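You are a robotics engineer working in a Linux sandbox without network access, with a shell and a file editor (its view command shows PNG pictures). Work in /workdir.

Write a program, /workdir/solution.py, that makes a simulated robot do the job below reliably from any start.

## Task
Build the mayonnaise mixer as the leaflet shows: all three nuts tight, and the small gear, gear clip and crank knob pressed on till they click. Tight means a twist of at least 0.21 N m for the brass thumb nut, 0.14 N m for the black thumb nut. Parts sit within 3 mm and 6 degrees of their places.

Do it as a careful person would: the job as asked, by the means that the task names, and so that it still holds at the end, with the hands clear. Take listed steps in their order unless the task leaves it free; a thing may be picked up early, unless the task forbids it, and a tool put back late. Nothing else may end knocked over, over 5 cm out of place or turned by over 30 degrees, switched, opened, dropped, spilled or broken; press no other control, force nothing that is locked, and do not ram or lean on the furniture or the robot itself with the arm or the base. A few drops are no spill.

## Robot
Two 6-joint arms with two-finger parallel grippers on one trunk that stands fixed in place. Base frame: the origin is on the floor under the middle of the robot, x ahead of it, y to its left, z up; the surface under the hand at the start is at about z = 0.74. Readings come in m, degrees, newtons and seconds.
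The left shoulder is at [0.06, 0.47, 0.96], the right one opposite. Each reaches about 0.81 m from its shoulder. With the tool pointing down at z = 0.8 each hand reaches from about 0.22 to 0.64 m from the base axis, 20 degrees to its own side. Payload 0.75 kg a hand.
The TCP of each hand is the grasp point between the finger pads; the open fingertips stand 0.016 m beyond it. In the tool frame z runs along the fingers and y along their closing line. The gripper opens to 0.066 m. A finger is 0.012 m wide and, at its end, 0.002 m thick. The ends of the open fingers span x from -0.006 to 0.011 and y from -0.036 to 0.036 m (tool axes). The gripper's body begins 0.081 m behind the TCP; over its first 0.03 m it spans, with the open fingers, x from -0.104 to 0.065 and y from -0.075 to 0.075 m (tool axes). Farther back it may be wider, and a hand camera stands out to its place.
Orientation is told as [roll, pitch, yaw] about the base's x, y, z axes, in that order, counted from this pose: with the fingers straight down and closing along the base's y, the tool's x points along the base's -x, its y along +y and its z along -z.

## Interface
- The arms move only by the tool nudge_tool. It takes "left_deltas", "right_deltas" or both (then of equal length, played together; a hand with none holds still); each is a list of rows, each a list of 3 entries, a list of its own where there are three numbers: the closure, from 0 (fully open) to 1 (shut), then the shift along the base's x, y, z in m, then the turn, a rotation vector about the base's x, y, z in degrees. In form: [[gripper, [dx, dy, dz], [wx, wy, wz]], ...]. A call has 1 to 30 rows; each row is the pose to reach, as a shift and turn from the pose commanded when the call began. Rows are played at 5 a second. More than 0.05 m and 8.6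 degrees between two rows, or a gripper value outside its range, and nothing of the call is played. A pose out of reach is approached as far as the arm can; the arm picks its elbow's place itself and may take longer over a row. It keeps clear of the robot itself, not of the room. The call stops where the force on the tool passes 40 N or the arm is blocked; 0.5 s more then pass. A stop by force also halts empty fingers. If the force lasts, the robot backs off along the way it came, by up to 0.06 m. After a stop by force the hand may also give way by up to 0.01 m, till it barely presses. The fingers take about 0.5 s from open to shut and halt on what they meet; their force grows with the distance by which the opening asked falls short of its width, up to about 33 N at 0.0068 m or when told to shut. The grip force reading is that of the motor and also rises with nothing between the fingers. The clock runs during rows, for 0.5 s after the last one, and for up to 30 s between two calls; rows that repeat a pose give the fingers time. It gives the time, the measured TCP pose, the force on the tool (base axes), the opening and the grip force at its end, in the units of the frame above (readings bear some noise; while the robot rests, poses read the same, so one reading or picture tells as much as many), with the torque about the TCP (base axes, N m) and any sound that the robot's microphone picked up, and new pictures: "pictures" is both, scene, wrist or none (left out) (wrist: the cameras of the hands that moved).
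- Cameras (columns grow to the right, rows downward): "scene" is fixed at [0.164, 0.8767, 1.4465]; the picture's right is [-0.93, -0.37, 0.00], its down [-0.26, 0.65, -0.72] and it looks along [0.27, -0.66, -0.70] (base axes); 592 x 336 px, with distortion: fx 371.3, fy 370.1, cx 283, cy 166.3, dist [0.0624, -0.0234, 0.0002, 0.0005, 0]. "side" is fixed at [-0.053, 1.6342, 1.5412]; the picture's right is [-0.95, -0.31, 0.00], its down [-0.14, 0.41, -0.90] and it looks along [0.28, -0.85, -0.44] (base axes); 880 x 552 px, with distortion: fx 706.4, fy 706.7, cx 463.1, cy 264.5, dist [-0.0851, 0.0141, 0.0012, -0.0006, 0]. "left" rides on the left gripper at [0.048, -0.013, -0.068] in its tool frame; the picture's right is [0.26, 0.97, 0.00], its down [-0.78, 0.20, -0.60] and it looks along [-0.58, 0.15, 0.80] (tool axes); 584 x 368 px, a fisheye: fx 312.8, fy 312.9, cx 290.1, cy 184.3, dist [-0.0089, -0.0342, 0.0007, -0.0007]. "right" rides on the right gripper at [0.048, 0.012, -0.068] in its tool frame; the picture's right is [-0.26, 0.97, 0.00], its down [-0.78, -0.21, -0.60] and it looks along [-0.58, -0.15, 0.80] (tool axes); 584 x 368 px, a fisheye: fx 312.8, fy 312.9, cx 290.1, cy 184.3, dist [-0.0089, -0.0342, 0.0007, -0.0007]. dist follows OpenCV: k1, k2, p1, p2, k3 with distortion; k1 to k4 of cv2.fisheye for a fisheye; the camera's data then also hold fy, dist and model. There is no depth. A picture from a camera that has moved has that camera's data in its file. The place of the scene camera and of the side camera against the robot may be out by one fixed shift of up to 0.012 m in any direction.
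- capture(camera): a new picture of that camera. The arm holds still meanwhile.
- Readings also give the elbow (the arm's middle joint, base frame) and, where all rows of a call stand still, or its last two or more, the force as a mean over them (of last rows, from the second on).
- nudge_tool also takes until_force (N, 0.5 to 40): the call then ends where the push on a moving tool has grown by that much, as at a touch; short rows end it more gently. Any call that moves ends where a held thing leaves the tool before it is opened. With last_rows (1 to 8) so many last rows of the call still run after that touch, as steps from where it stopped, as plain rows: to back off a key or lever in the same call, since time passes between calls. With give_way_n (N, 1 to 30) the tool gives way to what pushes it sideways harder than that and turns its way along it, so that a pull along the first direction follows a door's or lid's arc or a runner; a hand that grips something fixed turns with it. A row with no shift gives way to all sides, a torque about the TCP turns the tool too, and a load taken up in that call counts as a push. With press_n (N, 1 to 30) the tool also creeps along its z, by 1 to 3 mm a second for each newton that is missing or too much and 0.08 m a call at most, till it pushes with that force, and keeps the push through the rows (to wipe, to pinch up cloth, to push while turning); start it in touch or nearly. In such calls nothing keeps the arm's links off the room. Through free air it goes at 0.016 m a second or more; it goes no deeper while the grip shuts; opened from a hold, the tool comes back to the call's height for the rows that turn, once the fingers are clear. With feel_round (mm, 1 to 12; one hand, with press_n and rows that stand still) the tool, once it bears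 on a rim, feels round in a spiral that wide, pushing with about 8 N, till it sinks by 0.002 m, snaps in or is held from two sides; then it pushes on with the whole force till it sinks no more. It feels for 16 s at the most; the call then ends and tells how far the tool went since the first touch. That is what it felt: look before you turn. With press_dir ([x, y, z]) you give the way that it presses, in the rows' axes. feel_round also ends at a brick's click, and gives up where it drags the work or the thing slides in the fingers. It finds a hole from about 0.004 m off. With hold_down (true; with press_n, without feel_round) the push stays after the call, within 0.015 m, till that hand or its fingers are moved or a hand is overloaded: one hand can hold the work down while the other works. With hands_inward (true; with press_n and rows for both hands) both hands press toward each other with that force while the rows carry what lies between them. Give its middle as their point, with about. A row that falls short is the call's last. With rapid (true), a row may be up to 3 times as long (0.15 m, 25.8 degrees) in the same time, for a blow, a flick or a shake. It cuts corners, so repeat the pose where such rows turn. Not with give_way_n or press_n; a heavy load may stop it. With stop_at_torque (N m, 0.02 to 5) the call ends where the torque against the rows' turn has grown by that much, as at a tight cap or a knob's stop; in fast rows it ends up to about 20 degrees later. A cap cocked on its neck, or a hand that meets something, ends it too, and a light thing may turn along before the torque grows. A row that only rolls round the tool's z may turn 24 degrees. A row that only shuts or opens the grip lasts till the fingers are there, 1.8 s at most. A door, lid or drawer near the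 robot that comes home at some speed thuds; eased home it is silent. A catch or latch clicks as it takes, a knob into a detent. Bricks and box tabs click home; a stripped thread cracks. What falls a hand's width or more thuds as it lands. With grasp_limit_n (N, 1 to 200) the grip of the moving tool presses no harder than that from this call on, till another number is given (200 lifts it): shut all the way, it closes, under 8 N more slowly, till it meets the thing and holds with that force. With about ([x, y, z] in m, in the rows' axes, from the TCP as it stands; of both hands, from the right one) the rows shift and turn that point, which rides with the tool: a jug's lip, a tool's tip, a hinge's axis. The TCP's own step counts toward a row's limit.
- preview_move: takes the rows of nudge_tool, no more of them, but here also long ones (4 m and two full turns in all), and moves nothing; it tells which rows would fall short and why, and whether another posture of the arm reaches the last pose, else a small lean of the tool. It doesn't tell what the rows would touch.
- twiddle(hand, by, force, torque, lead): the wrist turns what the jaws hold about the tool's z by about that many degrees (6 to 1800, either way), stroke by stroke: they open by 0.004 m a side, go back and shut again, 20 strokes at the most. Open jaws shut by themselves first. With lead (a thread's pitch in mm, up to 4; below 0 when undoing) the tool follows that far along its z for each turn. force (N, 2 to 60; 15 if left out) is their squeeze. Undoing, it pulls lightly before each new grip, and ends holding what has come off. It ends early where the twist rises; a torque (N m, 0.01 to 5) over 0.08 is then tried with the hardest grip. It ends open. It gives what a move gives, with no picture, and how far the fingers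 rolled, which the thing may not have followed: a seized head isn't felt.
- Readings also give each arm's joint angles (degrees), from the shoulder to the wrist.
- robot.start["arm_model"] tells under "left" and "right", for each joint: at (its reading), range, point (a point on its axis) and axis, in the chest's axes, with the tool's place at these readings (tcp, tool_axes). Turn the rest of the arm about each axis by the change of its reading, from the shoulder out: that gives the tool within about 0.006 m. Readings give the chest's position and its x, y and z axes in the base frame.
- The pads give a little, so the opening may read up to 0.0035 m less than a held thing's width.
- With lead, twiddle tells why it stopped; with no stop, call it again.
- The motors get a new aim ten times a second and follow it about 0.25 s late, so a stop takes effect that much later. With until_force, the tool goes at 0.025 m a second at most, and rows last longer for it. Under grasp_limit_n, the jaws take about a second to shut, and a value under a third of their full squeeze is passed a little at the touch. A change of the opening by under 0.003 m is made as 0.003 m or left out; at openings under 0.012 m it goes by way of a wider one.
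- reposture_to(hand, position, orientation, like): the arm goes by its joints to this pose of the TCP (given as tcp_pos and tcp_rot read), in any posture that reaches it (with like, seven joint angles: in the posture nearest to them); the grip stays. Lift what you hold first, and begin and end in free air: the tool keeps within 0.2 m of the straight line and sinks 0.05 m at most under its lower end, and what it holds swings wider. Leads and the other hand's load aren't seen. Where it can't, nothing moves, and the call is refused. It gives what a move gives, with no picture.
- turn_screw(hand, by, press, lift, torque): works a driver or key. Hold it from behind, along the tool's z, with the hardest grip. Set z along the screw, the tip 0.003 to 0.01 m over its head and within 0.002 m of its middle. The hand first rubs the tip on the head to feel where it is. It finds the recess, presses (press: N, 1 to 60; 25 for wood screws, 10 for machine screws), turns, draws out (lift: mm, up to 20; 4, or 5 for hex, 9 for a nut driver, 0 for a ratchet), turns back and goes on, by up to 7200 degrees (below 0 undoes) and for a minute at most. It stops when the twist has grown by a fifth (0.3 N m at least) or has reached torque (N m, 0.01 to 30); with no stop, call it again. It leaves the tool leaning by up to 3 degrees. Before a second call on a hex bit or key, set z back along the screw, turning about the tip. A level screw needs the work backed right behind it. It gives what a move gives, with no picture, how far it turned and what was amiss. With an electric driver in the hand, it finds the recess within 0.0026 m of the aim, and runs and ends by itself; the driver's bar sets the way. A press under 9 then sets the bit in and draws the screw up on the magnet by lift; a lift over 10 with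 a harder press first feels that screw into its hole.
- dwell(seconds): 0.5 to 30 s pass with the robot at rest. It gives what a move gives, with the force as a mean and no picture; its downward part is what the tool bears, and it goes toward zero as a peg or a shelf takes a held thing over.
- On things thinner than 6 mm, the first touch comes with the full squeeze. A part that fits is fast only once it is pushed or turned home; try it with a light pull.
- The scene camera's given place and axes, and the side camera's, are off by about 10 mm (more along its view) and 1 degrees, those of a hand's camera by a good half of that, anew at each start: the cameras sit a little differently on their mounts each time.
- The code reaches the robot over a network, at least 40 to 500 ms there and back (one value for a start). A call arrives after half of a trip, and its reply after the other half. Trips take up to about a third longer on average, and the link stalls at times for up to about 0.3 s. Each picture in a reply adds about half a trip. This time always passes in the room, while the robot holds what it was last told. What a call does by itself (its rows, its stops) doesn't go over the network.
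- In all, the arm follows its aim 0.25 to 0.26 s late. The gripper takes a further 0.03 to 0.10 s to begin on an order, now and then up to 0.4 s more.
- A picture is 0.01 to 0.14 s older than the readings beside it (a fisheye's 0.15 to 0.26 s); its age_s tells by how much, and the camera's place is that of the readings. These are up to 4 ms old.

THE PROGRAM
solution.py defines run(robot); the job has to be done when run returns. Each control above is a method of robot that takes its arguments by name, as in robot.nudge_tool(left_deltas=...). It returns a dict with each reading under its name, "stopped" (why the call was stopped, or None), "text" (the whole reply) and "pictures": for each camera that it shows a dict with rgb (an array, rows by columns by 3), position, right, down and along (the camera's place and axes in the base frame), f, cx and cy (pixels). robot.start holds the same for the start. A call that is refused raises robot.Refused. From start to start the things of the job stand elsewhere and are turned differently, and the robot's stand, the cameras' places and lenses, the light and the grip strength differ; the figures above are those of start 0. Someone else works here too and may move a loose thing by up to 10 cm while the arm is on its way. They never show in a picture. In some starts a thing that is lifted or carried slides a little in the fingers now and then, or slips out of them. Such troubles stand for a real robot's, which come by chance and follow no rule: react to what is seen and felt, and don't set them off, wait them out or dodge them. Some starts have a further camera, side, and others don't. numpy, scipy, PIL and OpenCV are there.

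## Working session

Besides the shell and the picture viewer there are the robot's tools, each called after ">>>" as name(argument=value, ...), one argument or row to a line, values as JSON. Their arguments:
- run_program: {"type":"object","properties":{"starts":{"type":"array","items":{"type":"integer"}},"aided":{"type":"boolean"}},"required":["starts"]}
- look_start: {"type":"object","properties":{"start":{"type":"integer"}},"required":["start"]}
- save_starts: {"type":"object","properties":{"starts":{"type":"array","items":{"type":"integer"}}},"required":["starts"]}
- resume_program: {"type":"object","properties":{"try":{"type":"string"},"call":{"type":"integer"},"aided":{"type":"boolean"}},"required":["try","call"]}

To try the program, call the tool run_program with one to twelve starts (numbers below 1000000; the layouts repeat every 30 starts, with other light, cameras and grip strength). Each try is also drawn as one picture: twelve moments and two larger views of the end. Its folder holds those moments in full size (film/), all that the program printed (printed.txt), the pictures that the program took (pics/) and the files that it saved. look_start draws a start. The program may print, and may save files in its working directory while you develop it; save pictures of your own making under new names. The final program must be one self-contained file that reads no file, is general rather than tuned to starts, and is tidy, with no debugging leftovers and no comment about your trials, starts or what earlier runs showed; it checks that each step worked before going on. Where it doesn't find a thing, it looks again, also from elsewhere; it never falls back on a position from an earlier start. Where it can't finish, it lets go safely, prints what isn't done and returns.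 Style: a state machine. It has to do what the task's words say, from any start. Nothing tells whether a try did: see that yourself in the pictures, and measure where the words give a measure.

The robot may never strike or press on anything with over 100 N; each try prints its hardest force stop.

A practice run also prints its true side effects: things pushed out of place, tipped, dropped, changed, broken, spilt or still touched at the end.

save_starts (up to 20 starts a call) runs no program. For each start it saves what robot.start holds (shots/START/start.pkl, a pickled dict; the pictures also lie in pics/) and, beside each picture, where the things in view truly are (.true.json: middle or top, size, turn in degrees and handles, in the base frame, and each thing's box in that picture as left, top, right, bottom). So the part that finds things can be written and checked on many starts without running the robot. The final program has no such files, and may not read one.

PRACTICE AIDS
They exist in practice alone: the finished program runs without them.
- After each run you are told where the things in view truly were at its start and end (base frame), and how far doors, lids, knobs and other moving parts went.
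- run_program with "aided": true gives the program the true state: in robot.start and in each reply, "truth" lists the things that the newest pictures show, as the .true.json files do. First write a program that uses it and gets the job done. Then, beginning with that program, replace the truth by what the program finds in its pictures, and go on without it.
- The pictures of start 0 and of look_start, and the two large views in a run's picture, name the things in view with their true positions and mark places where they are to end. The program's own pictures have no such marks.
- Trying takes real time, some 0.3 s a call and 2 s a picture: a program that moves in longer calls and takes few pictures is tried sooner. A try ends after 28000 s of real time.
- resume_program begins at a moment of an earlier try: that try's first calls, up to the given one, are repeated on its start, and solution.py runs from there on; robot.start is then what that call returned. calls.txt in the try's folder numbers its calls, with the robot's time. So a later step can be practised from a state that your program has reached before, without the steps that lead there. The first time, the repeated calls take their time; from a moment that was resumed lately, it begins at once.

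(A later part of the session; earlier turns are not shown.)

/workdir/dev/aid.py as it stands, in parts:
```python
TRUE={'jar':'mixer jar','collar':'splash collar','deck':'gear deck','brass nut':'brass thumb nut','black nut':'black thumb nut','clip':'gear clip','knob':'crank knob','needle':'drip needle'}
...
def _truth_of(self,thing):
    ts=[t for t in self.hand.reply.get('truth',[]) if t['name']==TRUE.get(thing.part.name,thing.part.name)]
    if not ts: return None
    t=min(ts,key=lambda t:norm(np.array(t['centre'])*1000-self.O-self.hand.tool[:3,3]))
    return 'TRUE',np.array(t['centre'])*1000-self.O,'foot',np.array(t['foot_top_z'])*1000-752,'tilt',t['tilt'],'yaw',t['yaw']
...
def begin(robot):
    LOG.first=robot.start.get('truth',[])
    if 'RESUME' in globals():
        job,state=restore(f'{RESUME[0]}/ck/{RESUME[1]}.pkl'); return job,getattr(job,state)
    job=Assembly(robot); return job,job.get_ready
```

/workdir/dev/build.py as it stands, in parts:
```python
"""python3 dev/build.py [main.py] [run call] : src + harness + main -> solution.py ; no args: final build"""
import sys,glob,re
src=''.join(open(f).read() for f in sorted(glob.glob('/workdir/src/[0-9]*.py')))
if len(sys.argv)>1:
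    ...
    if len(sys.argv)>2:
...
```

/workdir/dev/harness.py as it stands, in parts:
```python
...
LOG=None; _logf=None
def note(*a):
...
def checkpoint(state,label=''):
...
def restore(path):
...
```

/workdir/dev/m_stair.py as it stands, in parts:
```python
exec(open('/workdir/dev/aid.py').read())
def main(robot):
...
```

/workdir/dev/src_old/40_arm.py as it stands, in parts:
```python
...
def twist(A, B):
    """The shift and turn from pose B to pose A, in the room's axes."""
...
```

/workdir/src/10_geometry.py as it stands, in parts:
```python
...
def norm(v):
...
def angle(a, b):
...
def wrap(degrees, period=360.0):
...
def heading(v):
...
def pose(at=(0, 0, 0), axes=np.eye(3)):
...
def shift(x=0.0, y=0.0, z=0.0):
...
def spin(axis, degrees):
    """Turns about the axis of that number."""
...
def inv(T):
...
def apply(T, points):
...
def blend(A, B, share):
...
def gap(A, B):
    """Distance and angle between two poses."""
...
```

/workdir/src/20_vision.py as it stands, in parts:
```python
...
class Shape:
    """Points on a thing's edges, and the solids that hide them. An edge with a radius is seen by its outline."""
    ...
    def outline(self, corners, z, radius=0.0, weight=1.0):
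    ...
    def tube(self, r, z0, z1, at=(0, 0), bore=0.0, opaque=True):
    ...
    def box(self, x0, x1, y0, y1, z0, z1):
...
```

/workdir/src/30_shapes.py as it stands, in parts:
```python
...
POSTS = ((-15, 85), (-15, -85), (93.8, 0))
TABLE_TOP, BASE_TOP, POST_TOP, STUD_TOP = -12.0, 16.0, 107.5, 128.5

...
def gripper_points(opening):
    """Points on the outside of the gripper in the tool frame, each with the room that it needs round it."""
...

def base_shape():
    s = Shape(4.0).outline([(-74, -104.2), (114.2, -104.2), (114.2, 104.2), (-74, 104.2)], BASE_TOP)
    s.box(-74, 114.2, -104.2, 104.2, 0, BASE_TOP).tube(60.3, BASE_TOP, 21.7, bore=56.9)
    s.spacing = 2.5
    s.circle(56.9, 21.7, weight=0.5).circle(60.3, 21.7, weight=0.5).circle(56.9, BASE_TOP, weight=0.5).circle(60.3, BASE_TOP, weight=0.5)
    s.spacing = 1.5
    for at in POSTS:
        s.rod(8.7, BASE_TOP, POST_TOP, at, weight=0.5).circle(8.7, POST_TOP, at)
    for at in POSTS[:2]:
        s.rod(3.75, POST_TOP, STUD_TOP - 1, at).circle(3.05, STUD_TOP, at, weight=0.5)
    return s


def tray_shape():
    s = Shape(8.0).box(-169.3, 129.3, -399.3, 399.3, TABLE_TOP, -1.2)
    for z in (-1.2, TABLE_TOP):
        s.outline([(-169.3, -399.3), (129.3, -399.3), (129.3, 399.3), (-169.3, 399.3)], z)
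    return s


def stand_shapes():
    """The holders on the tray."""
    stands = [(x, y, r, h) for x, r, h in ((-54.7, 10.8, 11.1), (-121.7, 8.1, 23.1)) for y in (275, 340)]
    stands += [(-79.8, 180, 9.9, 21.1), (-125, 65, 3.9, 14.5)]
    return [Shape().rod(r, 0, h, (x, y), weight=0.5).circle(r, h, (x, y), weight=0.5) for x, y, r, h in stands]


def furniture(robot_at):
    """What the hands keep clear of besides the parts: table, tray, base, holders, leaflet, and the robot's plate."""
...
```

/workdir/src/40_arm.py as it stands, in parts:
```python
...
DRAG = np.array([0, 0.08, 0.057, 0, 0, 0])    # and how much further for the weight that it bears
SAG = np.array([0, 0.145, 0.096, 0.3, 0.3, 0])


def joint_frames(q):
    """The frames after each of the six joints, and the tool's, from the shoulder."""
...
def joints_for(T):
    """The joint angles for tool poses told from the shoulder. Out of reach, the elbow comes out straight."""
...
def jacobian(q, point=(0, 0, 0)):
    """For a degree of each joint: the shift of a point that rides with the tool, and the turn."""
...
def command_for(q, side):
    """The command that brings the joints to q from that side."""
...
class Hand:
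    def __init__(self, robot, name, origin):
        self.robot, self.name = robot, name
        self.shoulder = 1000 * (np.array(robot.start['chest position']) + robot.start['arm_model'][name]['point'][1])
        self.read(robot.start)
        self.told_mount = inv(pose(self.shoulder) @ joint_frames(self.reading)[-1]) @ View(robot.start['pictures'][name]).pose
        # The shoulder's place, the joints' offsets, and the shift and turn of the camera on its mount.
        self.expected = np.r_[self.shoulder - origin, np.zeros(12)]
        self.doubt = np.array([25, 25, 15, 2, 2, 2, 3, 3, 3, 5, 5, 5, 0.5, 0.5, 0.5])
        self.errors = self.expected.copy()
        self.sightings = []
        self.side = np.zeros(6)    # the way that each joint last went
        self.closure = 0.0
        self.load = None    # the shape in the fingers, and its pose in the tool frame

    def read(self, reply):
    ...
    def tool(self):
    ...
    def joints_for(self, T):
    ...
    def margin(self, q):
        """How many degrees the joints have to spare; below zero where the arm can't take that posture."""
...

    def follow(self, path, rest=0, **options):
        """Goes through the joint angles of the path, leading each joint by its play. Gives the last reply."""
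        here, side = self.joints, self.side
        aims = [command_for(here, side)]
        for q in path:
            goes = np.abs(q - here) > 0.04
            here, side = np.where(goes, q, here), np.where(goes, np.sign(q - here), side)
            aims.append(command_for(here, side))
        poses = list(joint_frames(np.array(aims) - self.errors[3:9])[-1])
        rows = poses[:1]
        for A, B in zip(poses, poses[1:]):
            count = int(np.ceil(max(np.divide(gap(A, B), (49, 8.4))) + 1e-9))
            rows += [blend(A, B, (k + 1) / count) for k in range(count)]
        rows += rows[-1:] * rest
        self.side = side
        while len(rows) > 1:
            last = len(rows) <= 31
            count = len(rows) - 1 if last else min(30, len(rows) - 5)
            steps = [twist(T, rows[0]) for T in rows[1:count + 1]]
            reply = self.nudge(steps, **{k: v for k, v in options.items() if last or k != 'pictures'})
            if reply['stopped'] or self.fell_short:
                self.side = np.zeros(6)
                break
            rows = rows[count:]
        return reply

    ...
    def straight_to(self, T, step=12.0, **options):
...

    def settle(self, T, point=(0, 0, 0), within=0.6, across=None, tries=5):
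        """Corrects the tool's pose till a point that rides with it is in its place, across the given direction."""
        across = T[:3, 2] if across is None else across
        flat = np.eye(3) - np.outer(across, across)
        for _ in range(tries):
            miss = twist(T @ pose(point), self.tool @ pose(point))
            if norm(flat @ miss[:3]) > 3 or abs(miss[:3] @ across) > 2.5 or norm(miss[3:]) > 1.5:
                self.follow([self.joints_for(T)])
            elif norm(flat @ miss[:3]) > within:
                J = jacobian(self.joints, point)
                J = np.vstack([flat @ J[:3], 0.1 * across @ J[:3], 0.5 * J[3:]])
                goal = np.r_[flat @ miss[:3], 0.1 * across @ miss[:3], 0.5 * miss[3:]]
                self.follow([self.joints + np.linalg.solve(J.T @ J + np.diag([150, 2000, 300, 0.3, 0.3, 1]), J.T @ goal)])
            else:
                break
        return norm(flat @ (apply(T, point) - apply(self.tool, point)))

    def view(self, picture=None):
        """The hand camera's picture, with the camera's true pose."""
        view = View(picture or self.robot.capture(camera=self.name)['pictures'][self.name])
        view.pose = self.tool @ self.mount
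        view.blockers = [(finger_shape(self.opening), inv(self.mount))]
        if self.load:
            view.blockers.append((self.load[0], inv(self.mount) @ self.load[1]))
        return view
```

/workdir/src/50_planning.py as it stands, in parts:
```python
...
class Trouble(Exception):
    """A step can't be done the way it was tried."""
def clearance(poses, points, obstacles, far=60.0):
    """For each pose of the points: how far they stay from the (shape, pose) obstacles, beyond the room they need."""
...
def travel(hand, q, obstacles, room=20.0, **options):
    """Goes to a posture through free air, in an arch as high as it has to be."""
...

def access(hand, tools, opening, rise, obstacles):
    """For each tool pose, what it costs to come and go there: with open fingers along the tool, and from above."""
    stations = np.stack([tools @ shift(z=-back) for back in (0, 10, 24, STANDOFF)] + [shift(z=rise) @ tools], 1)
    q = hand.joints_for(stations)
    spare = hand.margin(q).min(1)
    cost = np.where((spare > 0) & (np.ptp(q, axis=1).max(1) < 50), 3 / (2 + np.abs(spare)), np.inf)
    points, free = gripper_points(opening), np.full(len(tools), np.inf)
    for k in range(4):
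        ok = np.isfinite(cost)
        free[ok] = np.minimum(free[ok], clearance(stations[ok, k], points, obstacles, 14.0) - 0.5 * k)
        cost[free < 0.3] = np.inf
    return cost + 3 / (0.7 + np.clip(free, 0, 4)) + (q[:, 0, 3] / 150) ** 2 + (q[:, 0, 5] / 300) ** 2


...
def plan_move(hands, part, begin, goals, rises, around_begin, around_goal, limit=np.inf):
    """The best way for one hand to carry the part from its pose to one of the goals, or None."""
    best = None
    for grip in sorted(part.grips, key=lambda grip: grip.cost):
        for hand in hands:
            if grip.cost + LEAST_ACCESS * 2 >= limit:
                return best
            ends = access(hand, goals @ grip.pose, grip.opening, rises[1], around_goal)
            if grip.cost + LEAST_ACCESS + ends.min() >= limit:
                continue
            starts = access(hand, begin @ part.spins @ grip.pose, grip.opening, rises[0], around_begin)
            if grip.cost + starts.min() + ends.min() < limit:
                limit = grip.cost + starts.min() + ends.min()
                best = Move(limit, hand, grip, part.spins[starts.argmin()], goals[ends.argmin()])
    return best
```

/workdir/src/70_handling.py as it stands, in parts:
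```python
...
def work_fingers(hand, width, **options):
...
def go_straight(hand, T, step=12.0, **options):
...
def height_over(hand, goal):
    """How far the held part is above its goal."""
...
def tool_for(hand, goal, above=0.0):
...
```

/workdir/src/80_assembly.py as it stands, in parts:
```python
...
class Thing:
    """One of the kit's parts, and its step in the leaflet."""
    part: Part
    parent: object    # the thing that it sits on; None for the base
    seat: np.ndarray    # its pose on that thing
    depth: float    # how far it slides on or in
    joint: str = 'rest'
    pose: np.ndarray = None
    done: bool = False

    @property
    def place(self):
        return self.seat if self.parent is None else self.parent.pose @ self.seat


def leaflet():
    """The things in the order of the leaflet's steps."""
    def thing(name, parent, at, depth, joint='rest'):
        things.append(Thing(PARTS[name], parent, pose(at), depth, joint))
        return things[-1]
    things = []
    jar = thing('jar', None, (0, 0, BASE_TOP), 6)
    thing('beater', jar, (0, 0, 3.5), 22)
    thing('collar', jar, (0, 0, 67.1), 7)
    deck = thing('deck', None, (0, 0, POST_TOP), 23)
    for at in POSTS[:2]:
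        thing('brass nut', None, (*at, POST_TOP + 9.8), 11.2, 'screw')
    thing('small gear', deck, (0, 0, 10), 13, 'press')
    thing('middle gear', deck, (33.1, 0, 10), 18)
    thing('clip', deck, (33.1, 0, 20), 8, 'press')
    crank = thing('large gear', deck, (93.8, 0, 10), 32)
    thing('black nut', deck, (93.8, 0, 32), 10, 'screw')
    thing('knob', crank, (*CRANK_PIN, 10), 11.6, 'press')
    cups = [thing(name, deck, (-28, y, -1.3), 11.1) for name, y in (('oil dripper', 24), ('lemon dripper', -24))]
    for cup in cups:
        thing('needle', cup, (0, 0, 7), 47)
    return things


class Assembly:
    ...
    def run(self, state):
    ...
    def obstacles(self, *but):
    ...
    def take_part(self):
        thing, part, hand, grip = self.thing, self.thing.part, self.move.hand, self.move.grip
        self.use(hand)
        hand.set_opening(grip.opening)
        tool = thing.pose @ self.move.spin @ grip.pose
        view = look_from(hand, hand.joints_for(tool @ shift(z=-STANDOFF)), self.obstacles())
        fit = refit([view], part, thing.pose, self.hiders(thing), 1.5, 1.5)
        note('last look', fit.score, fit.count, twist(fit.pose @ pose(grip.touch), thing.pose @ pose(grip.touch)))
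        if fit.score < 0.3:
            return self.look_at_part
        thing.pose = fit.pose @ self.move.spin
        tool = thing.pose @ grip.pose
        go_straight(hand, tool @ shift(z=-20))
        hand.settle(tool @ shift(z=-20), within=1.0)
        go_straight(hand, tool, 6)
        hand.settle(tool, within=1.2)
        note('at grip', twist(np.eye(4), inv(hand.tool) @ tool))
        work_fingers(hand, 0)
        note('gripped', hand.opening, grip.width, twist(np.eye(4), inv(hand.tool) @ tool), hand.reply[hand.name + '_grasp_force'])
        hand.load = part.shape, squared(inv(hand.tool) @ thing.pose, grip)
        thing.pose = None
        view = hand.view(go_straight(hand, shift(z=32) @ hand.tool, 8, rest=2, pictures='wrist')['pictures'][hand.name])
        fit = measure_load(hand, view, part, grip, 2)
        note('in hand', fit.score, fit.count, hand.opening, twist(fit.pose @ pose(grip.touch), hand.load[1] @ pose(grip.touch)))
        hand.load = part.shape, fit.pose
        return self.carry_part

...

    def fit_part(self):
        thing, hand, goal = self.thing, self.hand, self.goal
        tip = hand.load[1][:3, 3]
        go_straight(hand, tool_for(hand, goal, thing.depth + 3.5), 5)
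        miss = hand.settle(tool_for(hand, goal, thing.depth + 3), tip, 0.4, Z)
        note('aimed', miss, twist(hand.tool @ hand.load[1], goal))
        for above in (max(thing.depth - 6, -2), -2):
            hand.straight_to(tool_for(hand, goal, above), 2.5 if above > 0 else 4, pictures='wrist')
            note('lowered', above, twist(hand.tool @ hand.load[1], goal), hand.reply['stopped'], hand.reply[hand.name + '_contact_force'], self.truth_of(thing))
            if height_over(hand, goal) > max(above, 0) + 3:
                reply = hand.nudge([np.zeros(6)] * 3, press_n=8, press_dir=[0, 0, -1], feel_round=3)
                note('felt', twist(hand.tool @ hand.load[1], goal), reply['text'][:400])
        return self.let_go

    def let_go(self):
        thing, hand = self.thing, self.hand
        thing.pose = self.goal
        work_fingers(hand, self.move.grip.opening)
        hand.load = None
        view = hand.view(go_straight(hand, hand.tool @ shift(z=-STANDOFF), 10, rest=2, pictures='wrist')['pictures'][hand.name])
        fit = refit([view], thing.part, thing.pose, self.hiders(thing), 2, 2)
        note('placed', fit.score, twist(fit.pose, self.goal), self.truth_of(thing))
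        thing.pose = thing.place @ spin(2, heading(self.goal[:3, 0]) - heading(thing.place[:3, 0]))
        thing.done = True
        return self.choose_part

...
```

```bash
cd /workdir
python3 - <<'E'
p='src/40_arm.py'; s=open(p).read()
s=s.replace('''SAG = np.array([0, 0.145, 0.096, 0.3, 0.3, 0])
''','''SAG = np.array([0, 0.145, 0.096, 0.3, 0.3, 0])
STIFFNESS = np.array([1.6, 5.3, 4.3, 1.5, 1.6, 0.54])    # N m for each degree
''')
s=s.replace('''        self.side = np.zeros(6)    # the way that each joint last went
''','''        self.side = np.zeros(6)    # the way that each joint last went
        self.lead = command_for(self.joints, self.side) - self.joints    # how far its command is ahead of it
''')
a=s.index("    def follow("); b=s.index("    @property\n    def fell_short")
s=s[:a]+'''    def follow(self, path, rest=0, push=0.0, touching=False, **options):
        """Goes through the joint angles of the path, leading each joint by its play and by the push. In free air,
        where the arm comes to rest tells how far off its command is. Gives the last reply."""
        begin = here = self.joints
        side, aims = self.side, [here + self.lead]
        for q, extra in zip(path, np.broadcast_to(push, np.shape(path))):
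            goes = np.abs(q - here) > 0.04
            here, side = np.where(goes, q, here), np.where(goes, np.sign(q - here), side)
            aims.append(command_for(here, side) + extra)
        poses = list(joint_frames(np.array(aims) - self.errors[3:9])[-1])
        rows = poses[:1]
        for A, B in zip(poses, poses[1:]):
            count = int(np.ceil(max(np.divide(gap(A, B), (49, 8.4))) + 1e-9))
            rows += [blend(A, B, (k + 1) / count) for k in range(count)]
        rows += rows[-1:] * rest
        while len(rows) > 1:
            last = len(rows) <= 31
            count = len(rows) - 1 if last else min(30, len(rows) - 5)
            self.nudge([twist(T, rows[0]) for T in rows[1:count + 1]], **{k: v for k, v in options.items() if last or k != 'pictures'})
            if self.reply['stopped'] or self.fell_short:
                self.forget_command()
                return self.reply
            rows = rows[count:]
        trust = 0.0 if touching else 0.6 if np.abs(here - begin).max() < 8 else 1.0
        self.side, self.lead = side, aims[-1] + trust * (command_for(self.joints, side) - aims[-1]) - self.joints
        return self.reply

    def forget_command(self):
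        self.side = np.zeros(6)
        self.lead = command_for(self.joints, self.side) - self.joints

    def nudge(self, steps, **options):
        rows = [[self.closure, [float(a) / 1000 for a in step[:3]], [float(a) for a in step[3:]]] for step in steps]
        before = self.reading
        self.read(self.robot.nudge_tool(**{self.name + '_deltas': rows}, **options))
        self.lead = self.lead + before - self.reading
        return self.reply

'''+s[b:]
a=s.index("    def settle("); b=s.index("    def view(")
s=s[:a]+'''    def wrist_step(self, point, aside, roll=(0, 0, 0)):
        """The joints' steps that shift a point of the tool a little sideways, by the light wrist joints mostly."""
        weights = np.array([1, 1, 0.3, 0.4, 0.4, 1.5])
        J = weights[:, None] * jacobian(self.joints, point)
        goal = weights * np.concatenate([aside, np.broadcast_to(roll, np.shape(aside))], -1)
        return goal @ J @ np.linalg.inv(J.T @ J + np.diag([300, 3000, 600, 0.1, 0.1, 0.1]))

    def steer(self, T, point, step=3.0, **options):
        """Takes a point of the tool to where the pose T has it. The wrist makes up for a small miss sideways."""
        miss = twist(T @ pose(point), self.tool @ pose(point))
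        if norm(miss[:2]) > 3.5 or norm(miss[3:]) > 2:
            return self.straight_to(T, step, **options)
        aside = self.wrist_step(point, miss[:3] * (1, 1, 0), miss[3:])
        fall = miss[2] - jacobian(self.joints, point)[2] @ aside
        shares = np.linspace(0, 1, 2 + int(abs(fall) / step))[1:]
        return self.follow(self.joints_for(shift(z=shares * fall * (abs(fall) > 0.7)) @ self.tool) + aside, **options)

    def settle(self, T, point, within=0.7, tries=3):
        """Steers till the point is in its place."""
        for _ in range(tries):
            miss = apply(T, point) - apply(self.tool, point)
            if norm(miss[:2]) < within and abs(miss[2]) < 1.8:
                break
            self.steer(shift(z=-miss[2] * (abs(miss[2]) < 1.8)) @ T, point)

    def bearing(self, force, point):
        """How far the joints' commands have to lead for a point of the tool to bear down with that force."""
        return -np.degrees(jacobian(self.joints, point)[2]) * force / 1000 / STIFFNESS

'''+s[b:]
open(p,'w').write(s)

p='src/30_shapes.py'; s=open(p).read()
s=s.replace("= -12.0, 16.0, 107.5, 128.5","= -12.0, 18.0, 108.0, 129.1")
a=s.index("def base_shape"); b=s.index("    s.spacing = 1.5\n    for at in POSTS")
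s=s[:a]+'''def base_shape():
    s = Shape(4.0).outline([(-74, -104.2), (114.2, -104.2), (114.2, 104.2), (-74, 104.2)], 16.6)
    s.box(-74, 114.2, -104.2, 104.2, 0, 16.6).tube(60.3, 16, 22.5, bore=56.9)
    s.spacing = 2.5
    s.circle(56.9, 22.5, weight=0.5).circle(60.3, 22.5, weight=0.5).circle(56.9, 17, weight=0.5).circle(60.3, 17, weight=0.5)
'''+s[b:]
s=s.replace("TABLE_TOP, -1.2)","TABLE_TOP, -0.7)").replace("for z in (-1.2, TABLE_TOP)","for z in (-0.7, TABLE_TOP)").replace("10.8, 11.1), (-121.7, 8.1, 23.1)","10.8, 11.7), (-121.7, 8.1, 23.7)").replace("9.9, 21.1), (-125, 65, 3.9, 14.5)","9.9, 21.7), (-125, 65, 3.9, 15)")
open(p,'w').write(s)

p='src/50_planning.py'; s=open(p).read()
s=s.replace("def access(hand, tools, opening, rise, obstacles):","def access(hand, tools, opening, rise, obstacles, care=1.0):")
s=s.replace('''with open fingers along the tool, and from above."""''','''with open fingers along the tool, and from above.
    A stretched arm moves less exactly, which counts as much as the care."""''')
s=s.replace("+ (q[:, 0, 3] / 150) ** 2 + (q[:, 0, 5] / 300) ** 2","+ (q[:, 0, 3] / 150) ** 2 + (q[:, 0, 5] / 300) ** 2 + care * stretch")
s=s.replace("    return cost + 3 / (0.7","    stretch = (np.maximum(70 - q[:, 0, 2], 0) / 26) ** 2\n    return cost + 3 / (0.7")
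s=s.replace("grip.opening, rises[0], around_begin)","grip.opening, rises[0], around_begin, 0.5)")
open(p,'w').write(s)

p='src/70_handling.py'; s=open(p).read()
s=s.rstrip()+'''


def bear_down(hand, goal, force, circle=0.0, **options):
    """Pushes the held part straight down from the height where it is. It goes round its goal in a widening
    spiral meanwhile if a radius is given."""
    tip = hand.load[1][:3, 3]
    miss = (goal[:3, 3] - apply(hand.tool, tip)) * (1, 1, 0)
    turns = np.linspace(0, 3, 22) if circle else np.zeros(1)
    spiral = circle * np.sqrt(turns / 3)[:, None] * spin(2, 360 * turns)[:, :3, 0]
    path = hand.joints + hand.wrist_step(tip, miss + np.vstack([[np.zeros(3)] * 2, spiral, [np.zeros(3)]]))
    hand.side[1] = 1
    ramp = np.minimum(np.arange(1, len(path) + 1) / 3, 1)[:, None]
    return hand.follow(path, push=ramp * hand.bearing(force, tip), touching=True, **options)


def slide_on(hand, goal, depth):
    """Lowers the held part onto its peg or into its hole. False if it stays on the rim."""
    tip = hand.load[1][:3, 3]
    hand.steer(tool_for(hand, goal, depth + 3.5), tip)
    hand.settle(tool_for(hand, goal, depth + 3), tip)
    note('aimed', twist(hand.tool @ hand.load[1], goal))
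    hand.steer(tool_for(hand, goal, max(depth - 4.5, -0.5)), tip, 2.0, touching=True)
    for circle in (0, 2, 3.5, 5, None):
        note('entering', circle, height_over(hand, goal) - depth, twist(hand.tool @ hand.load[1], goal)[:2])
        if height_over(hand, goal) < max(depth - 3.3, 1.3):
            return True
        if circle is not None:
            bear_down(hand, goal, 4.5, circle)
    return False


def push_home(hand, goal):
    """Takes a part that has entered its place down to its seat. False if it stops short."""
    tip = hand.load[1][:3, 3]
    if height_over(hand, goal) > 3:
        along = shift(z=-height_over(hand, goal)) @ hand.tool
        hand.steer(blend(along, tool_for(hand, goal), 0.3), tip, 3.0, touching=True)
    for force, circle in ((3, 0), (6, 1.5), (9, 2.5), (None, None)):
        note('seating', force, twist(hand.tool @ hand.load[1], goal))
        if height_over(hand, goal) < 1.0:
            return True
        if force:
            bear_down(hand, goal, force, circle)
    return height_over(hand, goal) < 2.0


def ease(hand):
    """Takes the push off."""
    hand.follow([hand.joints], touching=True)


'''
open(p,'w').write(s)

p='src/80_assembly.py'; s=open(p).read()
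s=s.replace("(0, 0, BASE_TOP), 6)","(0, 0, BASE_TOP), 5)").replace("(0, 0, 3.5), 22)","(0, 0, 5), 20.5)").replace("(0, 0, 67.1), 7)","(0, 0, 68), 7)").replace("(0, 0, POST_TOP), 23)","(0, 0, POST_TOP), 23)")
s=s.replace('''        hand.settle(tool @ shift(z=-20), within=1.0)
        go_straight(hand, tool, 6)
        hand.settle(tool, within=1.2)
''','''        hand.settle(tool @ shift(z=-20), (0, 0, 10), 1.2, 2)
        go_straight(hand, tool, 6)
        hand.settle(tool, (0, 0, 10), 1.5, 2)
''')
a=s.index("    def fit_part("); b=s.index("    def let_go(")
s=s[:a]+'''    def fit_part(self):
        thing, hand, goal = self.thing, self.hand, self.goal
        if not slide_on(hand, goal, thing.depth):
            raise Trouble(f'the {thing.part.name} does not go on')
        return self.seat_part

    def seat_part(self):
        thing, hand, goal = self.thing, self.hand, self.goal
        home = push_home(hand, goal)
        note('home', home, hand.view() and self.truth_of(thing))
        ease(hand)
        return self.let_go

'''+s[b:]
open(p,'w').write(s)
p='dev/aid.py'; s=open(p).read()
s=s.replace("ts=[t for t in self.hand.reply.get('truth',[]) if t['name']==TRUE.get(thing.part.name,thing.part.name)]","ts=LOG.truth.get(TRUE.get(thing.part.name,thing.part.name),[])")
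s=s.replace("job,state=restore(f'{RESUME[0]}/ck/{RESUME[1]}.pkl'); return","job,state=restore(f'{RESUME[0]}/ck/{RESUME[1]}.pkl'); patch(job); return")
s+='''
def patch(job):
    for h in job.hands:
        if not hasattr(h,'lead'): h.forget_command()
    for a,b in zip(job.things,leaflet()): a.seat,a.depth,a.joint=b.seat,b.depth,b.joint
    job.furniture=furniture(np.mean([hand.errors[:3] - hand.shoulder for hand in job.hands], 0))
'''
open(p,'w').write(s)
E
cat > dev/m2.py <<'E'
exec(open('/workdir/dev/aid.py').read())
def brief(r): return {k:v for k,v in r.items() if k not in('text','truth','pictures') and not k.startswith(('left_','right_','chest')) and 'joints allow' not in k}
def main(robot):
    job,state=begin(robot)
    def fit_part(self):
        thing,hand,goal=self.thing,self.hand,self.goal
        slide_on(hand,goal,thing.depth); checkpoint((self,'let_go'))
        note('on stud',height_over(hand,goal),hand.view() and self.truth_of(thing))
        for by in (360,360,720,720,720):
            r=robot.twiddle(hand=hand.name,by=by,lead=1.25,torque=0.25,force=15); hand.read(r)
            note(brief(r),twist(hand.tool,tool_for(hand,goal)),hand.opening,r[hand.name+'_torque'],hand.view() and self.truth_of(thing))
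    Assembly.fit_part=fit_part
    job.run(state)
E
ls runs/009_start20/ck; python3 dev/build.py dev/m2.py 009_start20 102
```

```text
0.pkl
100.pkl
102.pkl
25.pkl
27.pkl
33.pkl
35.pkl
40.pkl
42.pkl
44.pkl
54.pkl
56.pkl
65.pkl
67.pkl
70.pkl
75.pkl
77.pkl
85.pkl
87.pkl
90.pkl
95.pkl
97.pkl
1464 lines
```

>>> resume_program(
  try="runs/009_start20",
  call=102,
  aided=true,
)

```text
start 20: the program ran to its end; ended at 316 s after 1 calls; force stops 0; side effects: none; picture: runs/013_start20/film.png
truly, at the start (base frame, m): mixer jar middle [0.475, 0.038, 0.789], turned -90.0 degrees; beater middle [0.31, 0.022, 0.808], turned 179.0 degrees; splash collar middle [0.475, 0.183, 0.759], turned -90.0 degrees; gear deck middle [0.455, -0.402, 0.785], turned -90.0 degrees; middle gear middle [0.672, -0.423, 0.745], turned 30.0 degrees; large gear middle [0.299, -0.342, 0.763], turned -90.0 degrees; oil dripper middle [0.455, 0.28, 0.766], turned -88.0 degrees; drip needle middle [0.335, 0.116, 0.758], turned -1.0 degrees; lemon dripper middle [0.345, 0.236, 0.778], turned 47.0 degrees; drip needle middle [0.392, 0.146, 0.758], turned 170.0 degrees; brass thumb nut middle [0.274, -0.459, 0.759], turned -130.0 degrees; brass thumb nut middle [0.281, -0.539, 0.759], turned 130.0 degrees; small gear middle [0.495, -0.324, 0.762], turned -90.0 degrees; gear clip middle [0.311, -0.198, 0.759], turned 35.0 degrees; black thumb nut middle [0.294, -0.134, 0.759], turned -92.0 degrees; crank knob middle [0.29, -0.087, 0.781], turned -90.0 degrees
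truly, at the end (base frame, m): mixer jar middle [0.416, -0.15, 0.807], turned -137.0 degrees; beater middle [0.415, -0.151, 0.831], turned 176.0 degrees; splash collar middle [0.416, -0.151, 0.845], turned -59.0 degrees; gear deck middle [0.45, -0.151, 0.881], turned -90.0 degrees; middle gear middle [0.672, -0.423, 0.745], turned 30.0 degrees; large gear middle [0.299, -0.342, 0.763], turned -90.0 degrees; oil dripper middle [0.455, 0.28, 0.766], turned -88.0 degrees; drip needle middle [0.335, 0.117, 0.758], turned -1.0 degrees; lemon dripper middle [0.345, 0.236, 0.778], turned 47.0 degrees; drip needle middle [0.392, 0.146, 0.758], turned 170.0 degrees; brass thumb nut middle [0.274, -0.459, 0.759], turned -130.0 degrees; brass thumb nut middle [0.281, -0.539, 0.759], turned 130.0 degrees; small gear middle [0.495, -0.324, 0.762], turned -90.0 degrees; gear clip middle [0.311, -0.198, 0.759], turned 35.0 degrees; black thumb nut middle [0.294, -0.134, 0.759], turned -92.0 degrees; crank knob middle [0.29, -0.087, 0.781], turned -90.0 degrees
```

```bash
cd /workdir && sed -i "s/patch(job); return job,getattr(job,state)/patch(job); return job,getattr(job,'choose_part' if state=='finish' else state)/" dev/aid.py && python3 dev/build.py dev/m2.py 009_start20 102
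```

```text
1464 lines
```

>>> resume_program(
  try="runs/009_start20",
  call=102,
  aided=true,
)

```text
start 20: the program ran to its end; ended at 524 s after 25 calls; force stops 0; side effects: mixer nut0 is still touched; picture: runs/014_start20/film.png
truly, at the start (base frame, m): mixer jar middle [0.475, 0.038, 0.789], turned -90.0 degrees; beater middle [0.31, 0.022, 0.808], turned 179.0 degrees; splash collar middle [0.475, 0.183, 0.759], turned -90.0 degrees; gear deck middle [0.455, -0.402, 0.785], turned -90.0 degrees; middle gear middle [0.672, -0.423, 0.745], turned 30.0 degrees; large gear middle [0.299, -0.342, 0.763], turned -90.0 degrees; oil dripper middle [0.455, 0.28, 0.766], turned -88.0 degrees; drip needle middle [0.335, 0.116, 0.758], turned -1.0 degrees; lemon dripper middle [0.345, 0.236, 0.778], turned 47.0 degrees; drip needle middle [0.392, 0.146, 0.758], turned 170.0 degrees; brass thumb nut middle [0.274, -0.459, 0.759], turned -130.0 degrees; brass thumb nut middle [0.281, -0.539, 0.759], turned 130.0 degrees; small gear middle [0.495, -0.324, 0.762], turned -90.0 degrees; gear clip middle [0.311, -0.198, 0.759], turned 35.0 degrees; black thumb nut middle [0.294, -0.134, 0.759], turned -92.0 degrees; crank knob middle [0.29, -0.087, 0.781], turned -90.0 degrees
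truly, at the end (base frame, m): mixer jar middle [0.414, -0.151, 0.807], turned -136.0 degrees; beater middle [0.414, -0.152, 0.831], turned 177.0 degrees; splash collar middle [0.414, -0.152, 0.845], turned -58.0 degrees; gear deck middle [0.448, -0.153, 0.881], turned -89.0 degrees; middle gear middle [0.672, -0.423, 0.745], turned 30.0 degrees; large gear middle [0.299, -0.342, 0.763], turned -90.0 degrees; oil dripper middle [0.455, 0.28, 0.766], turned -88.0 degrees; drip needle middle [0.333, 0.116, 0.758], turned -1.0 degrees; lemon dripper middle [0.345, 0.236, 0.778], turned 47.0 degrees; drip needle middle [0.39, 0.146, 0.758], turned 170.0 degrees; brass thumb nut middle [0.397, -0.068, 0.884], turned 146.0 degrees; brass thumb nut middle [0.281, -0.539, 0.759], turned 130.0 degrees; small gear middle [0.495, -0.324, 0.762], turned -90.0 degrees; gear clip middle [0.311, -0.198, 0.759], turned 35.0 degrees; black thumb nut middle [0.294, -0.134, 0.759], turned -92.0 degrees; crank knob middle [0.29, -0.087, 0.781], turned -90.0 degrees
```

```bash
cd /workdir && grep -v STATE runs/014_start20/log.txt | cut -c1-620 | head -50
```

```text
[104 322s cpu2] found 0.49 366 [-0.38 -0.31 -0.81] 0.37
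[104 322s cpu2] plan right 2.42 lean 6.0 [ 0.   0.  10.5] 43.4
[105 326s cpu2] last look 0.49 174 [ 0.57 -0.05 -1.86 -0.92  0.22  0.  ]
[107 330s cpu2] at grip [ 0.24  1.34  0.07 -0.1  -0.24 -0.24]
[108 331s cpu2] gripped 28.5 29.4 [ 1.04  0.92  0.76  0.17 -0.05 -0.21] 32.7
[109 333s cpu2] in hand 0.34 146 28.5 [ 0.68 -0.05 -2.6   1.06  2.83  0.25]
[111 342s cpu2] in hand 0.42 145 28.5 [-0.15 -0.24  0.35 -0.67 -0.31 -0.08]
[111 342s cpu2] parent 0.75 18 [ 0.67 -0.04 -0.83 -0.04 -0.06 -0.02]
[114 346s cpu2] aimed [ 0.01 -0.13 12.78 -0.9   0.5  -0.32]
[115 347s cpu2] entering 0 -3.13 [0.01 0.51]
[116 349s cpu2] entering 2 -3.32 [0.22 0.5 ]
[117 349s cpu2] on stud 7.88 ('TRUE', array([-14.,  86., 133.]), 'foot', array([125., 140.]), 'tilt', 0, 'yaw', 33.0)
[119 382s cpu2] {'stopped': 'the arm has no room for the strokes', 't': 381.6, 'fingers rolled': 266.0, 'strokes': 5} [-0.14 -0.07  5.95 -5.33  4.71 75.27] 29.2 [0.08, 0.11, 0.12] ('TRUE', array([-14.,  86., 132.]), 'foot', array([125., 140.]), 'tilt', 0, 'yaw', 128.0)
[121 408s cpu2] {'stopped': 'the arm has no room for the strokes', 't': 407.6, 'fingers rolled': 3.0, 'strokes': 3} [-0.27 -0.49  6.09 -4.02  5.03 70.63] 28.9 [0.03, -0.03, 0.02] ('TRUE', array([-14.,  86., 132.]), 'foot', array([125., 140.]), 'tilt', 0, 'yaw', 128.0)
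[123 470s cpu3] {'stopped': None, 't': 469.6, 'fingers rolled': 3.0, 'strokes': 3} [ 2.37  0.32  2.12 -3.16  4.69 70.16] 65.9 [0.0, -0.05, -0.05] ('TRUE', array([-18.,  84., 132.]), 'foot', array([125., 140.]), 'tilt', 0, 'yaw', 146.0)
[125 497s cpu3] {'stopped': 'the arm has no room for the strokes', 't': 497.2, 'fingers rolled': 3.0, 'strokes': 3} [-0.54  1.3   2.8  -2.64  5.41 70.23] 28.9 [-0.01, -0.07, 0.07] ('TRUE', array([-18.,  84., 132.]), 'foot', array([125., 140.]), 'tilt', 0, 'yaw', 146.0)
[127 523s cpu3] {'stopped': 'the arm has no room for the strokes', 't': 522.8, 'fingers rolled': 3.0, 'strokes': 3} [-0.35  1.39  2.99 -2.41  5.43 70.03] 28.9 [-0.02, 0.05, 0.12] ('TRUE', array([-18.,  84., 132.]), 'foot', array([125., 140.]), 'tilt', 0, 'yaw', 146.0)
```

```bash
cd /workdir
cat >> src/70_handling.py <<'E'
def longest_stroke(hand, centre, G, opening, obstacles):
    """The widest clockwise sweep about the z axis of a pose that the arm can make with the tool at G in it:
    where it begins, and how many degrees it has."""
    ways = -np.arange(0, 360, 5)
    tools = centre @ spin(2, ways) @ G
    q = hand.joints_for(tools)
    ok = (hand.margin(q) > 2) & (q[:, 2] > 38) & (q[:, 4] > 22)
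    ok[ok] = clearance(tools[ok], gripper_points(opening), obstacles, 14.0) > 1.5
    goes_on = np.tile(ok & np.roll(ok, -1) & (np.abs(np.roll(q, -1, 0) - q).max(1) < 16), 2)
    lengths = [np.argmin(goes_on[k:]) for k in range(len(ways))]
    return ways[np.argmax(lengths)], 5 * max(lengths)


def sweep(hand, centre, G, begin, end, sink=0.0, pace=8.0, **options):
    """Turns the tool about the z axis of a pose, from one way to another, while it sinks."""
    shares = np.linspace(0, 1, 2 + int(abs(end - begin) / pace))[1:]
    return hand.follow(hand.joints_for(shift(z=-sink * shares) @ centre @ spin(2, begin + (end - begin) * shares) @ G), **options)


E
cat > dev/m2.py <<'E'
exec(open('/workdir/dev/aid.py').read())
def brief(r): return {k:v for k,v in r.items() if k not in('text','truth','pictures','t') and v is not None and not k.startswith(('left_','right_','chest')) and 'joints allow' not in k}
def main(robot):
    job,state=begin(robot); self=job
    thing,hand,goal=self.thing,self.hand,self.goal; part=thing.part; N=hand.name
    obst=self.obstacles(thing)
    centre=shift(z=height_over(hand,goal))@goal
    G=inv(centre)@hand.tool
    sweep(hand,centre,G,0,-90,0.3,touching=True)
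    note('first',height_over(hand,goal),hand.reply[N+'_torque'],hand.view() and self.truth_of(thing))
    work_fingers(hand,42); hand.load=None
    opts=[(longest_stroke(hand,centre,g.pose,g.opening,obst),g) for g in part.grips if g.opening>40]
    note([(round(angle(g.pose[:3,2],-Z)),o[1]) for o,g in opts if o[1]])
    (way,length),g=max(opts,key=lambda o:o[0][1]-20*o[1].cost)
    go_straight(hand,hand.tool@shift(z=-25)); travel(hand,hand.joints_for(centre@spin(2,way)@g.pose@shift(z=-25)),obst,room=5)
    go_straight(hand,centre@spin(2,way)@g.pose,6)
    total=0; pitch=1.25
    for k in range(30):
        hand.settle(centre@spin(2,way)@g.pose,(0,0,9),1.2,2)
        work_fingers(hand,0,grasp_limit_n=20); t0=hand.reply[N+'_torque']
        off=twist(hand.tool,centre@spin(2,way)@g.pose)
        r=sweep(hand,centre,g.pose,way,way-length,pitch*length/360,touching=True,stop_at_torque=0.25)
        got=wrap(way-length/2-heading((inv(centre)@hand.tool@inv(g.pose))[:3,0]))+length/2; total+=got
        centre=shift(z=-pitch*got/360)@centre
        note(k,'turned',got,total,'off',off[:3],twist(hand.tool,centre@spin(2,way-got)@g.pose)[:3],'M',t0,r[N+'_torque'],r[N+'_contact_force'],hand.opening,brief(r),hand.view() and self.truth_of(thing))
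        if r['stopped'] and total>900 or total>2700: break
        work_fingers(hand,42)
        sweep(hand,centre,g.pose,way-got,way)
    self.st=(centre,g,way,length,got); checkpoint((self,'let_go'))
E
ls runs/014_start20/ck; python3 dev/build.py dev/m2.py 014_start20 116
```

```text
102.pkl
104.pkl
109.pkl
111.pkl
116.pkl
1499 lines
```

>>> resume_program(
  try="runs/014_start20",
  call=116,
  aided=true,
)

```text
start 20: the program ran to its end; ended at 534 s after 52 calls; force stops 0; side effects: mixer nut0 is still touched; picture: runs/015_start20/film.png
truly, at the start (base frame, m): mixer jar middle [0.475, 0.038, 0.789], turned -90.0 degrees; beater middle [0.31, 0.022, 0.808], turned 179.0 degrees; splash collar middle [0.475, 0.183, 0.759], turned -90.0 degrees; gear deck middle [0.455, -0.402, 0.785], turned -90.0 degrees; middle gear middle [0.672, -0.423, 0.745], turned 30.0 degrees; large gear middle [0.299, -0.342, 0.763], turned -90.0 degrees; oil dripper middle [0.455, 0.28, 0.766], turned -88.0 degrees; drip needle middle [0.335, 0.116, 0.758], turned -1.0 degrees; lemon dripper middle [0.345, 0.236, 0.778], turned 47.0 degrees; drip needle middle [0.392, 0.146, 0.758], turned 170.0 degrees; brass thumb nut middle [0.274, -0.459, 0.759], turned -130.0 degrees; brass thumb nut middle [0.281, -0.539, 0.759], turned 130.0 degrees; small gear middle [0.495, -0.324, 0.762], turned -90.0 degrees; gear clip middle [0.311, -0.198, 0.759], turned 35.0 degrees; black thumb nut middle [0.294, -0.134, 0.759], turned -92.0 degrees; crank knob middle [0.29, -0.087, 0.781], turned -90.0 degrees
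truly, at the end (base frame, m): mixer jar middle [0.416, -0.15, 0.807], turned -137.0 degrees; beater middle [0.415, -0.15, 0.831], turned 176.0 degrees; splash collar middle [0.416, -0.151, 0.845], turned -59.0 degrees; gear deck middle [0.45, -0.151, 0.881], turned -90.0 degrees; middle gear middle [0.672, -0.423, 0.745], turned 30.0 degrees; large gear middle [0.299, -0.342, 0.763], turned -90.0 degrees; oil dripper middle [0.455, 0.28, 0.766], turned -88.0 degrees; drip needle middle [0.334, 0.116, 0.758], turned -1.0 degrees; lemon dripper middle [0.345, 0.236, 0.778], turned 47.0 degrees; drip needle middle [0.39, 0.146, 0.758], turned 170.0 degrees; brass thumb nut middle [0.401, -0.066, 0.877], turned 25.0 degrees; brass thumb nut middle [0.281, -0.539, 0.759], turned 130.0 degrees; small gear middle [0.495, -0.324, 0.762], turned -90.0 degrees; gear clip middle [0.311, -0.198, 0.759], turned 35.0 degrees; black thumb nut middle [0.294, -0.134, 0.759], turned -92.0 degrees; crank knob middle [0.29, -0.087, 0.781], turned -90.0 degrees
```

```bash
cd /workdir && grep -v STATE runs/015_start20/log.txt | cut -c1-520 | sed 's/array//g' | head -50
```

```text
[118 352s cpu1] first 7.35 [-0.13, 0.11, 0.12] ('TRUE', ([-14.,  86., 133.]), 'foot', ([125., 140.]), 'tilt', 0, 'yaw', -58.0)
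[119 354s cpu1] [(92, np.int64(10)), (92, np.int64(5)), (84, np.int64(50)), (84, np.int64(50)), (76, np.int64(75)), (76, np.int64(70)), (68, np.int64(80)), (68, np.int64(85)), (60, np.int64(90)), (60, np.int64(90)), (52, np.int64(80)), (52, np.int64(80)), (44, np.int64(80)), (44, np.int64(80)), (36, np.int64(100)), (36, np.int64(100)), (28, np.int64(230)), (28, np.int64(230)), (20, np.int64(260)), (20, np.int64(260)), (12, np.int64(330)), (12, np.int64(330)), (6, np.int64(330)), (6, np.int64(330)), (0, np.int64(330
[127 377s cpu1] 0 turned 334.98 334.98 off [-0.42  0.02 -1.36] [-0.55 -0.12 -0.8 ] M [0.07, -0.13, 0.05] [0.08, 0.05, 0.12] [7.6, 7.4, -3.2] 29.2 {} ('TRUE', ([-14.,  86., 131.]), 'foot', ([124., 139.]), 'tilt', 0, 'yaw', -33.0)
[134 404s cpu1] 1 turned 334.58 669.56 off [-0.41  0.05 -0.08] [-0.18  0.48 -0.15] M [0.07, 0.03, -0.03] [0.01, 0.14, 0.08] [9.8, 8.6, 0.2] 28.9 {} ('TRUE', ([-14.,  86., 130.]), 'foot', ([123., 138.]), 'tilt', 0, 'yaw', -12.0)
[141 431s cpu1] 2 turned 334.68 1004.24 off [-0.01  0.45 -0.32] [ 0.09  0.6  -0.3 ] M [-0.04, 0.01, -0.03] [0.06, 0.23, 0.1] [9.6, 9.9, 0.6] 28.5 {} ('TRUE', ([-14.,  86., 129.]), 'foot', ([122., 137.]), 'tilt', 0, 'yaw', 15.0)
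[148 459s cpu1] 3 turned 334.35 1338.58 off [-1.02 -0.35  0.32] [-0.9  -0.81 -0.22] M [-0.02, 0.09, -0.03] [-0.12, 0.22, 0.12] [7.1, 6.8, 0.6] 28.5 {} ('TRUE', ([-14.,  86., 128.]), 'foot', ([120., 136.]), 'tilt', 0, 'yaw', 46.0)
[155 487s cpu1] 4 turned 334.28 1672.87 off [ 0.17  0.64 -0.8 ] [-0.3   0.29 -0.65] M [-0.04, 0.05, 0.01] [0.05, 0.29, 0.07] [9.5, 9.8, 1.0] 28.5 {} ('TRUE', ([-14.,  86., 127.]), 'foot', ([119., 134.]), 'tilt', 0, 'yaw', 76.0)
[162 514s cpu1] 5 turned 334.36 2007.23 off [-0.25  0.34  0.33] [-0.49 -0.12 -0.08] M [-0.06, 0.08, -0.07] [0.07, 0.2, 0.11] [7.5, 7.4, -0.5] 28.5 {} ('TRUE', ([-14.,  86., 126.]), 'foot', ([118., 133.]), 'tilt', 0, 'yaw', 105.0)
[168 533s cpu1] 6 turned 86.66 2093.89 off [-1.02 -0.35  0.02] [-1.59  2.24  0.04] M [-0.02, 0.1, -0.06] [-0.08, 0.17, -0.28] [4.3, 5.9, 2.6] 28.5 {'stopped': 'stopped in row 13 (right hand): the torque grew by the amount asked; the commanded pose is now the measured one', 'stopped in row 13 (right hand)': 'the torque grew by the amount asked; the commanded pose is now the measured one'} ('TRUE', ([-14.,  86., 125.]), 'foot', ([118., 133.]), 'tilt', 0, 'yaw', 25.0)
```

```bash
cd /workdir && cat > dev/m2.py <<'E'
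exec(open('/workdir/dev/aid.py').read())
def brief(r): return {k:v for k,v in r.items() if k not in('text','truth','pictures','t') and v is not None and not k.startswith(('left_','right_','chest','stopped in')) and 'joints allow' not in k}
def main(robot):
    job,state=begin(robot); self=job
    thing,hand,goal=self.thing,self.hand,self.goal; part=thing.part; N=hand.name
    centre,g,way,length,got=self.st; a=way-got
    def yaw(): hand.view(); return self.truth_of(thing)[-1]
    for lim in (12,20,27,200):
        work_fingers(hand,42); hand.settle(centre@spin(2,a)@g.pose,(0,0,9),1.2,2); work_fingers(hand,0,grasp_limit_n=lim)
        note('limit',lim,hand.reply[N+'_grasp_force'],hand.reply[N+'_torque'],yaw())
        for d in (1,1,2,4,10):
            r=sweep(hand,centre,g.pose,a,a-d,pace=2,touching=True,rest=2); a-=d
            note('  cmd',a,'is',wrap(heading((inv(centre)@hand.tool@inv(g.pose))[:3,0])-a),r[N+'_torque'],r[N+'_contact_force'],brief(r),yaw() if d>3 else '')
    r=sweep(hand,centre,g.pose,a,a-60,pace=8,touching=True,rest=2); a-=60
    note('  cmd',a,'is',wrap(heading((inv(centre)@hand.tool@inv(g.pose))[:3,0])-a),r[N+'_torque'],r[N+'_contact_force'],brief(r),yaw())
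    work_fingers(hand,42)
    for tq in (0.21,0.3,0.4,0.5,0.7):
        r=robot.twiddle(hand=N,by=40,lead=1.25,torque=tq); hand.read(r); note('twiddle',tq,brief(r),yaw())
E
ls runs/015_start20/ck; python3 dev/build.py dev/m2.py 015_start20 168
```

```text
168.pkl
1488 lines
```

>>> resume_program(
  try="runs/015_start20",
  call=168,
  aided=true,
)

```text
start 20: the program ran to its end; ended at 622 s after 58 calls; force stops 0; side effects: none; picture: runs/016_start20/film.png
truly, at the start (base frame, m): mixer jar middle [0.475, 0.038, 0.789], turned -90.0 degrees; beater middle [0.31, 0.022, 0.808], turned 179.0 degrees; splash collar middle [0.475, 0.183, 0.759], turned -90.0 degrees; gear deck middle [0.455, -0.402, 0.785], turned -90.0 degrees; middle gear middle [0.672, -0.423, 0.745], turned 30.0 degrees; large gear middle [0.299, -0.342, 0.763], turned -90.0 degrees; oil dripper middle [0.455, 0.28, 0.766], turned -88.0 degrees; drip needle middle [0.335, 0.116, 0.758], turned -1.0 degrees; lemon dripper middle [0.345, 0.236, 0.778], turned 47.0 degrees; drip needle middle [0.392, 0.146, 0.758], turned 170.0 degrees; brass thumb nut middle [0.274, -0.459, 0.759], turned -130.0 degrees; brass thumb nut middle [0.281, -0.539, 0.759], turned 130.0 degrees; small gear middle [0.495, -0.324, 0.762], turned -90.0 degrees; gear clip middle [0.311, -0.198, 0.759], turned 35.0 degrees; black thumb nut middle [0.294, -0.134, 0.759], turned -92.0 degrees; crank knob middle [0.29, -0.087, 0.781], turned -90.0 degrees
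truly, at the end (base frame, m): mixer jar middle [0.418, -0.145, 0.807], turned -139.0 degrees; beater middle [0.418, -0.145, 0.831], turned 173.0 degrees; splash collar middle [0.418, -0.146, 0.845], turned -62.0 degrees; gear deck middle [0.453, -0.148, 0.881], turned -93.0 degrees; middle gear middle [0.672, -0.423, 0.745], turned 30.0 degrees; large gear middle [0.3, -0.341, 0.763], turned -90.0 degrees; oil dripper middle [0.455, 0.28, 0.766], turned -88.0 degrees; drip needle middle [0.335, 0.117, 0.758], turned -1.0 degrees; lemon dripper middle [0.346, 0.237, 0.778], turned 47.0 degrees; drip needle middle [0.391, 0.147, 0.758], turned 170.0 degrees; brass thumb nut middle [0.408, -0.06, 0.877], turned 18.0 degrees; brass thumb nut middle [0.282, -0.538, 0.759], turned 130.0 degrees; small gear middle [0.496, -0.323, 0.762], turned -90.0 degrees; gear clip middle [0.312, -0.197, 0.759], turned 35.0 degrees; black thumb nut middle [0.295, -0.133, 0.759], turned -93.0 degrees; crank knob middle [0.291, -0.086, 0.781], turned -90.0 degrees
```

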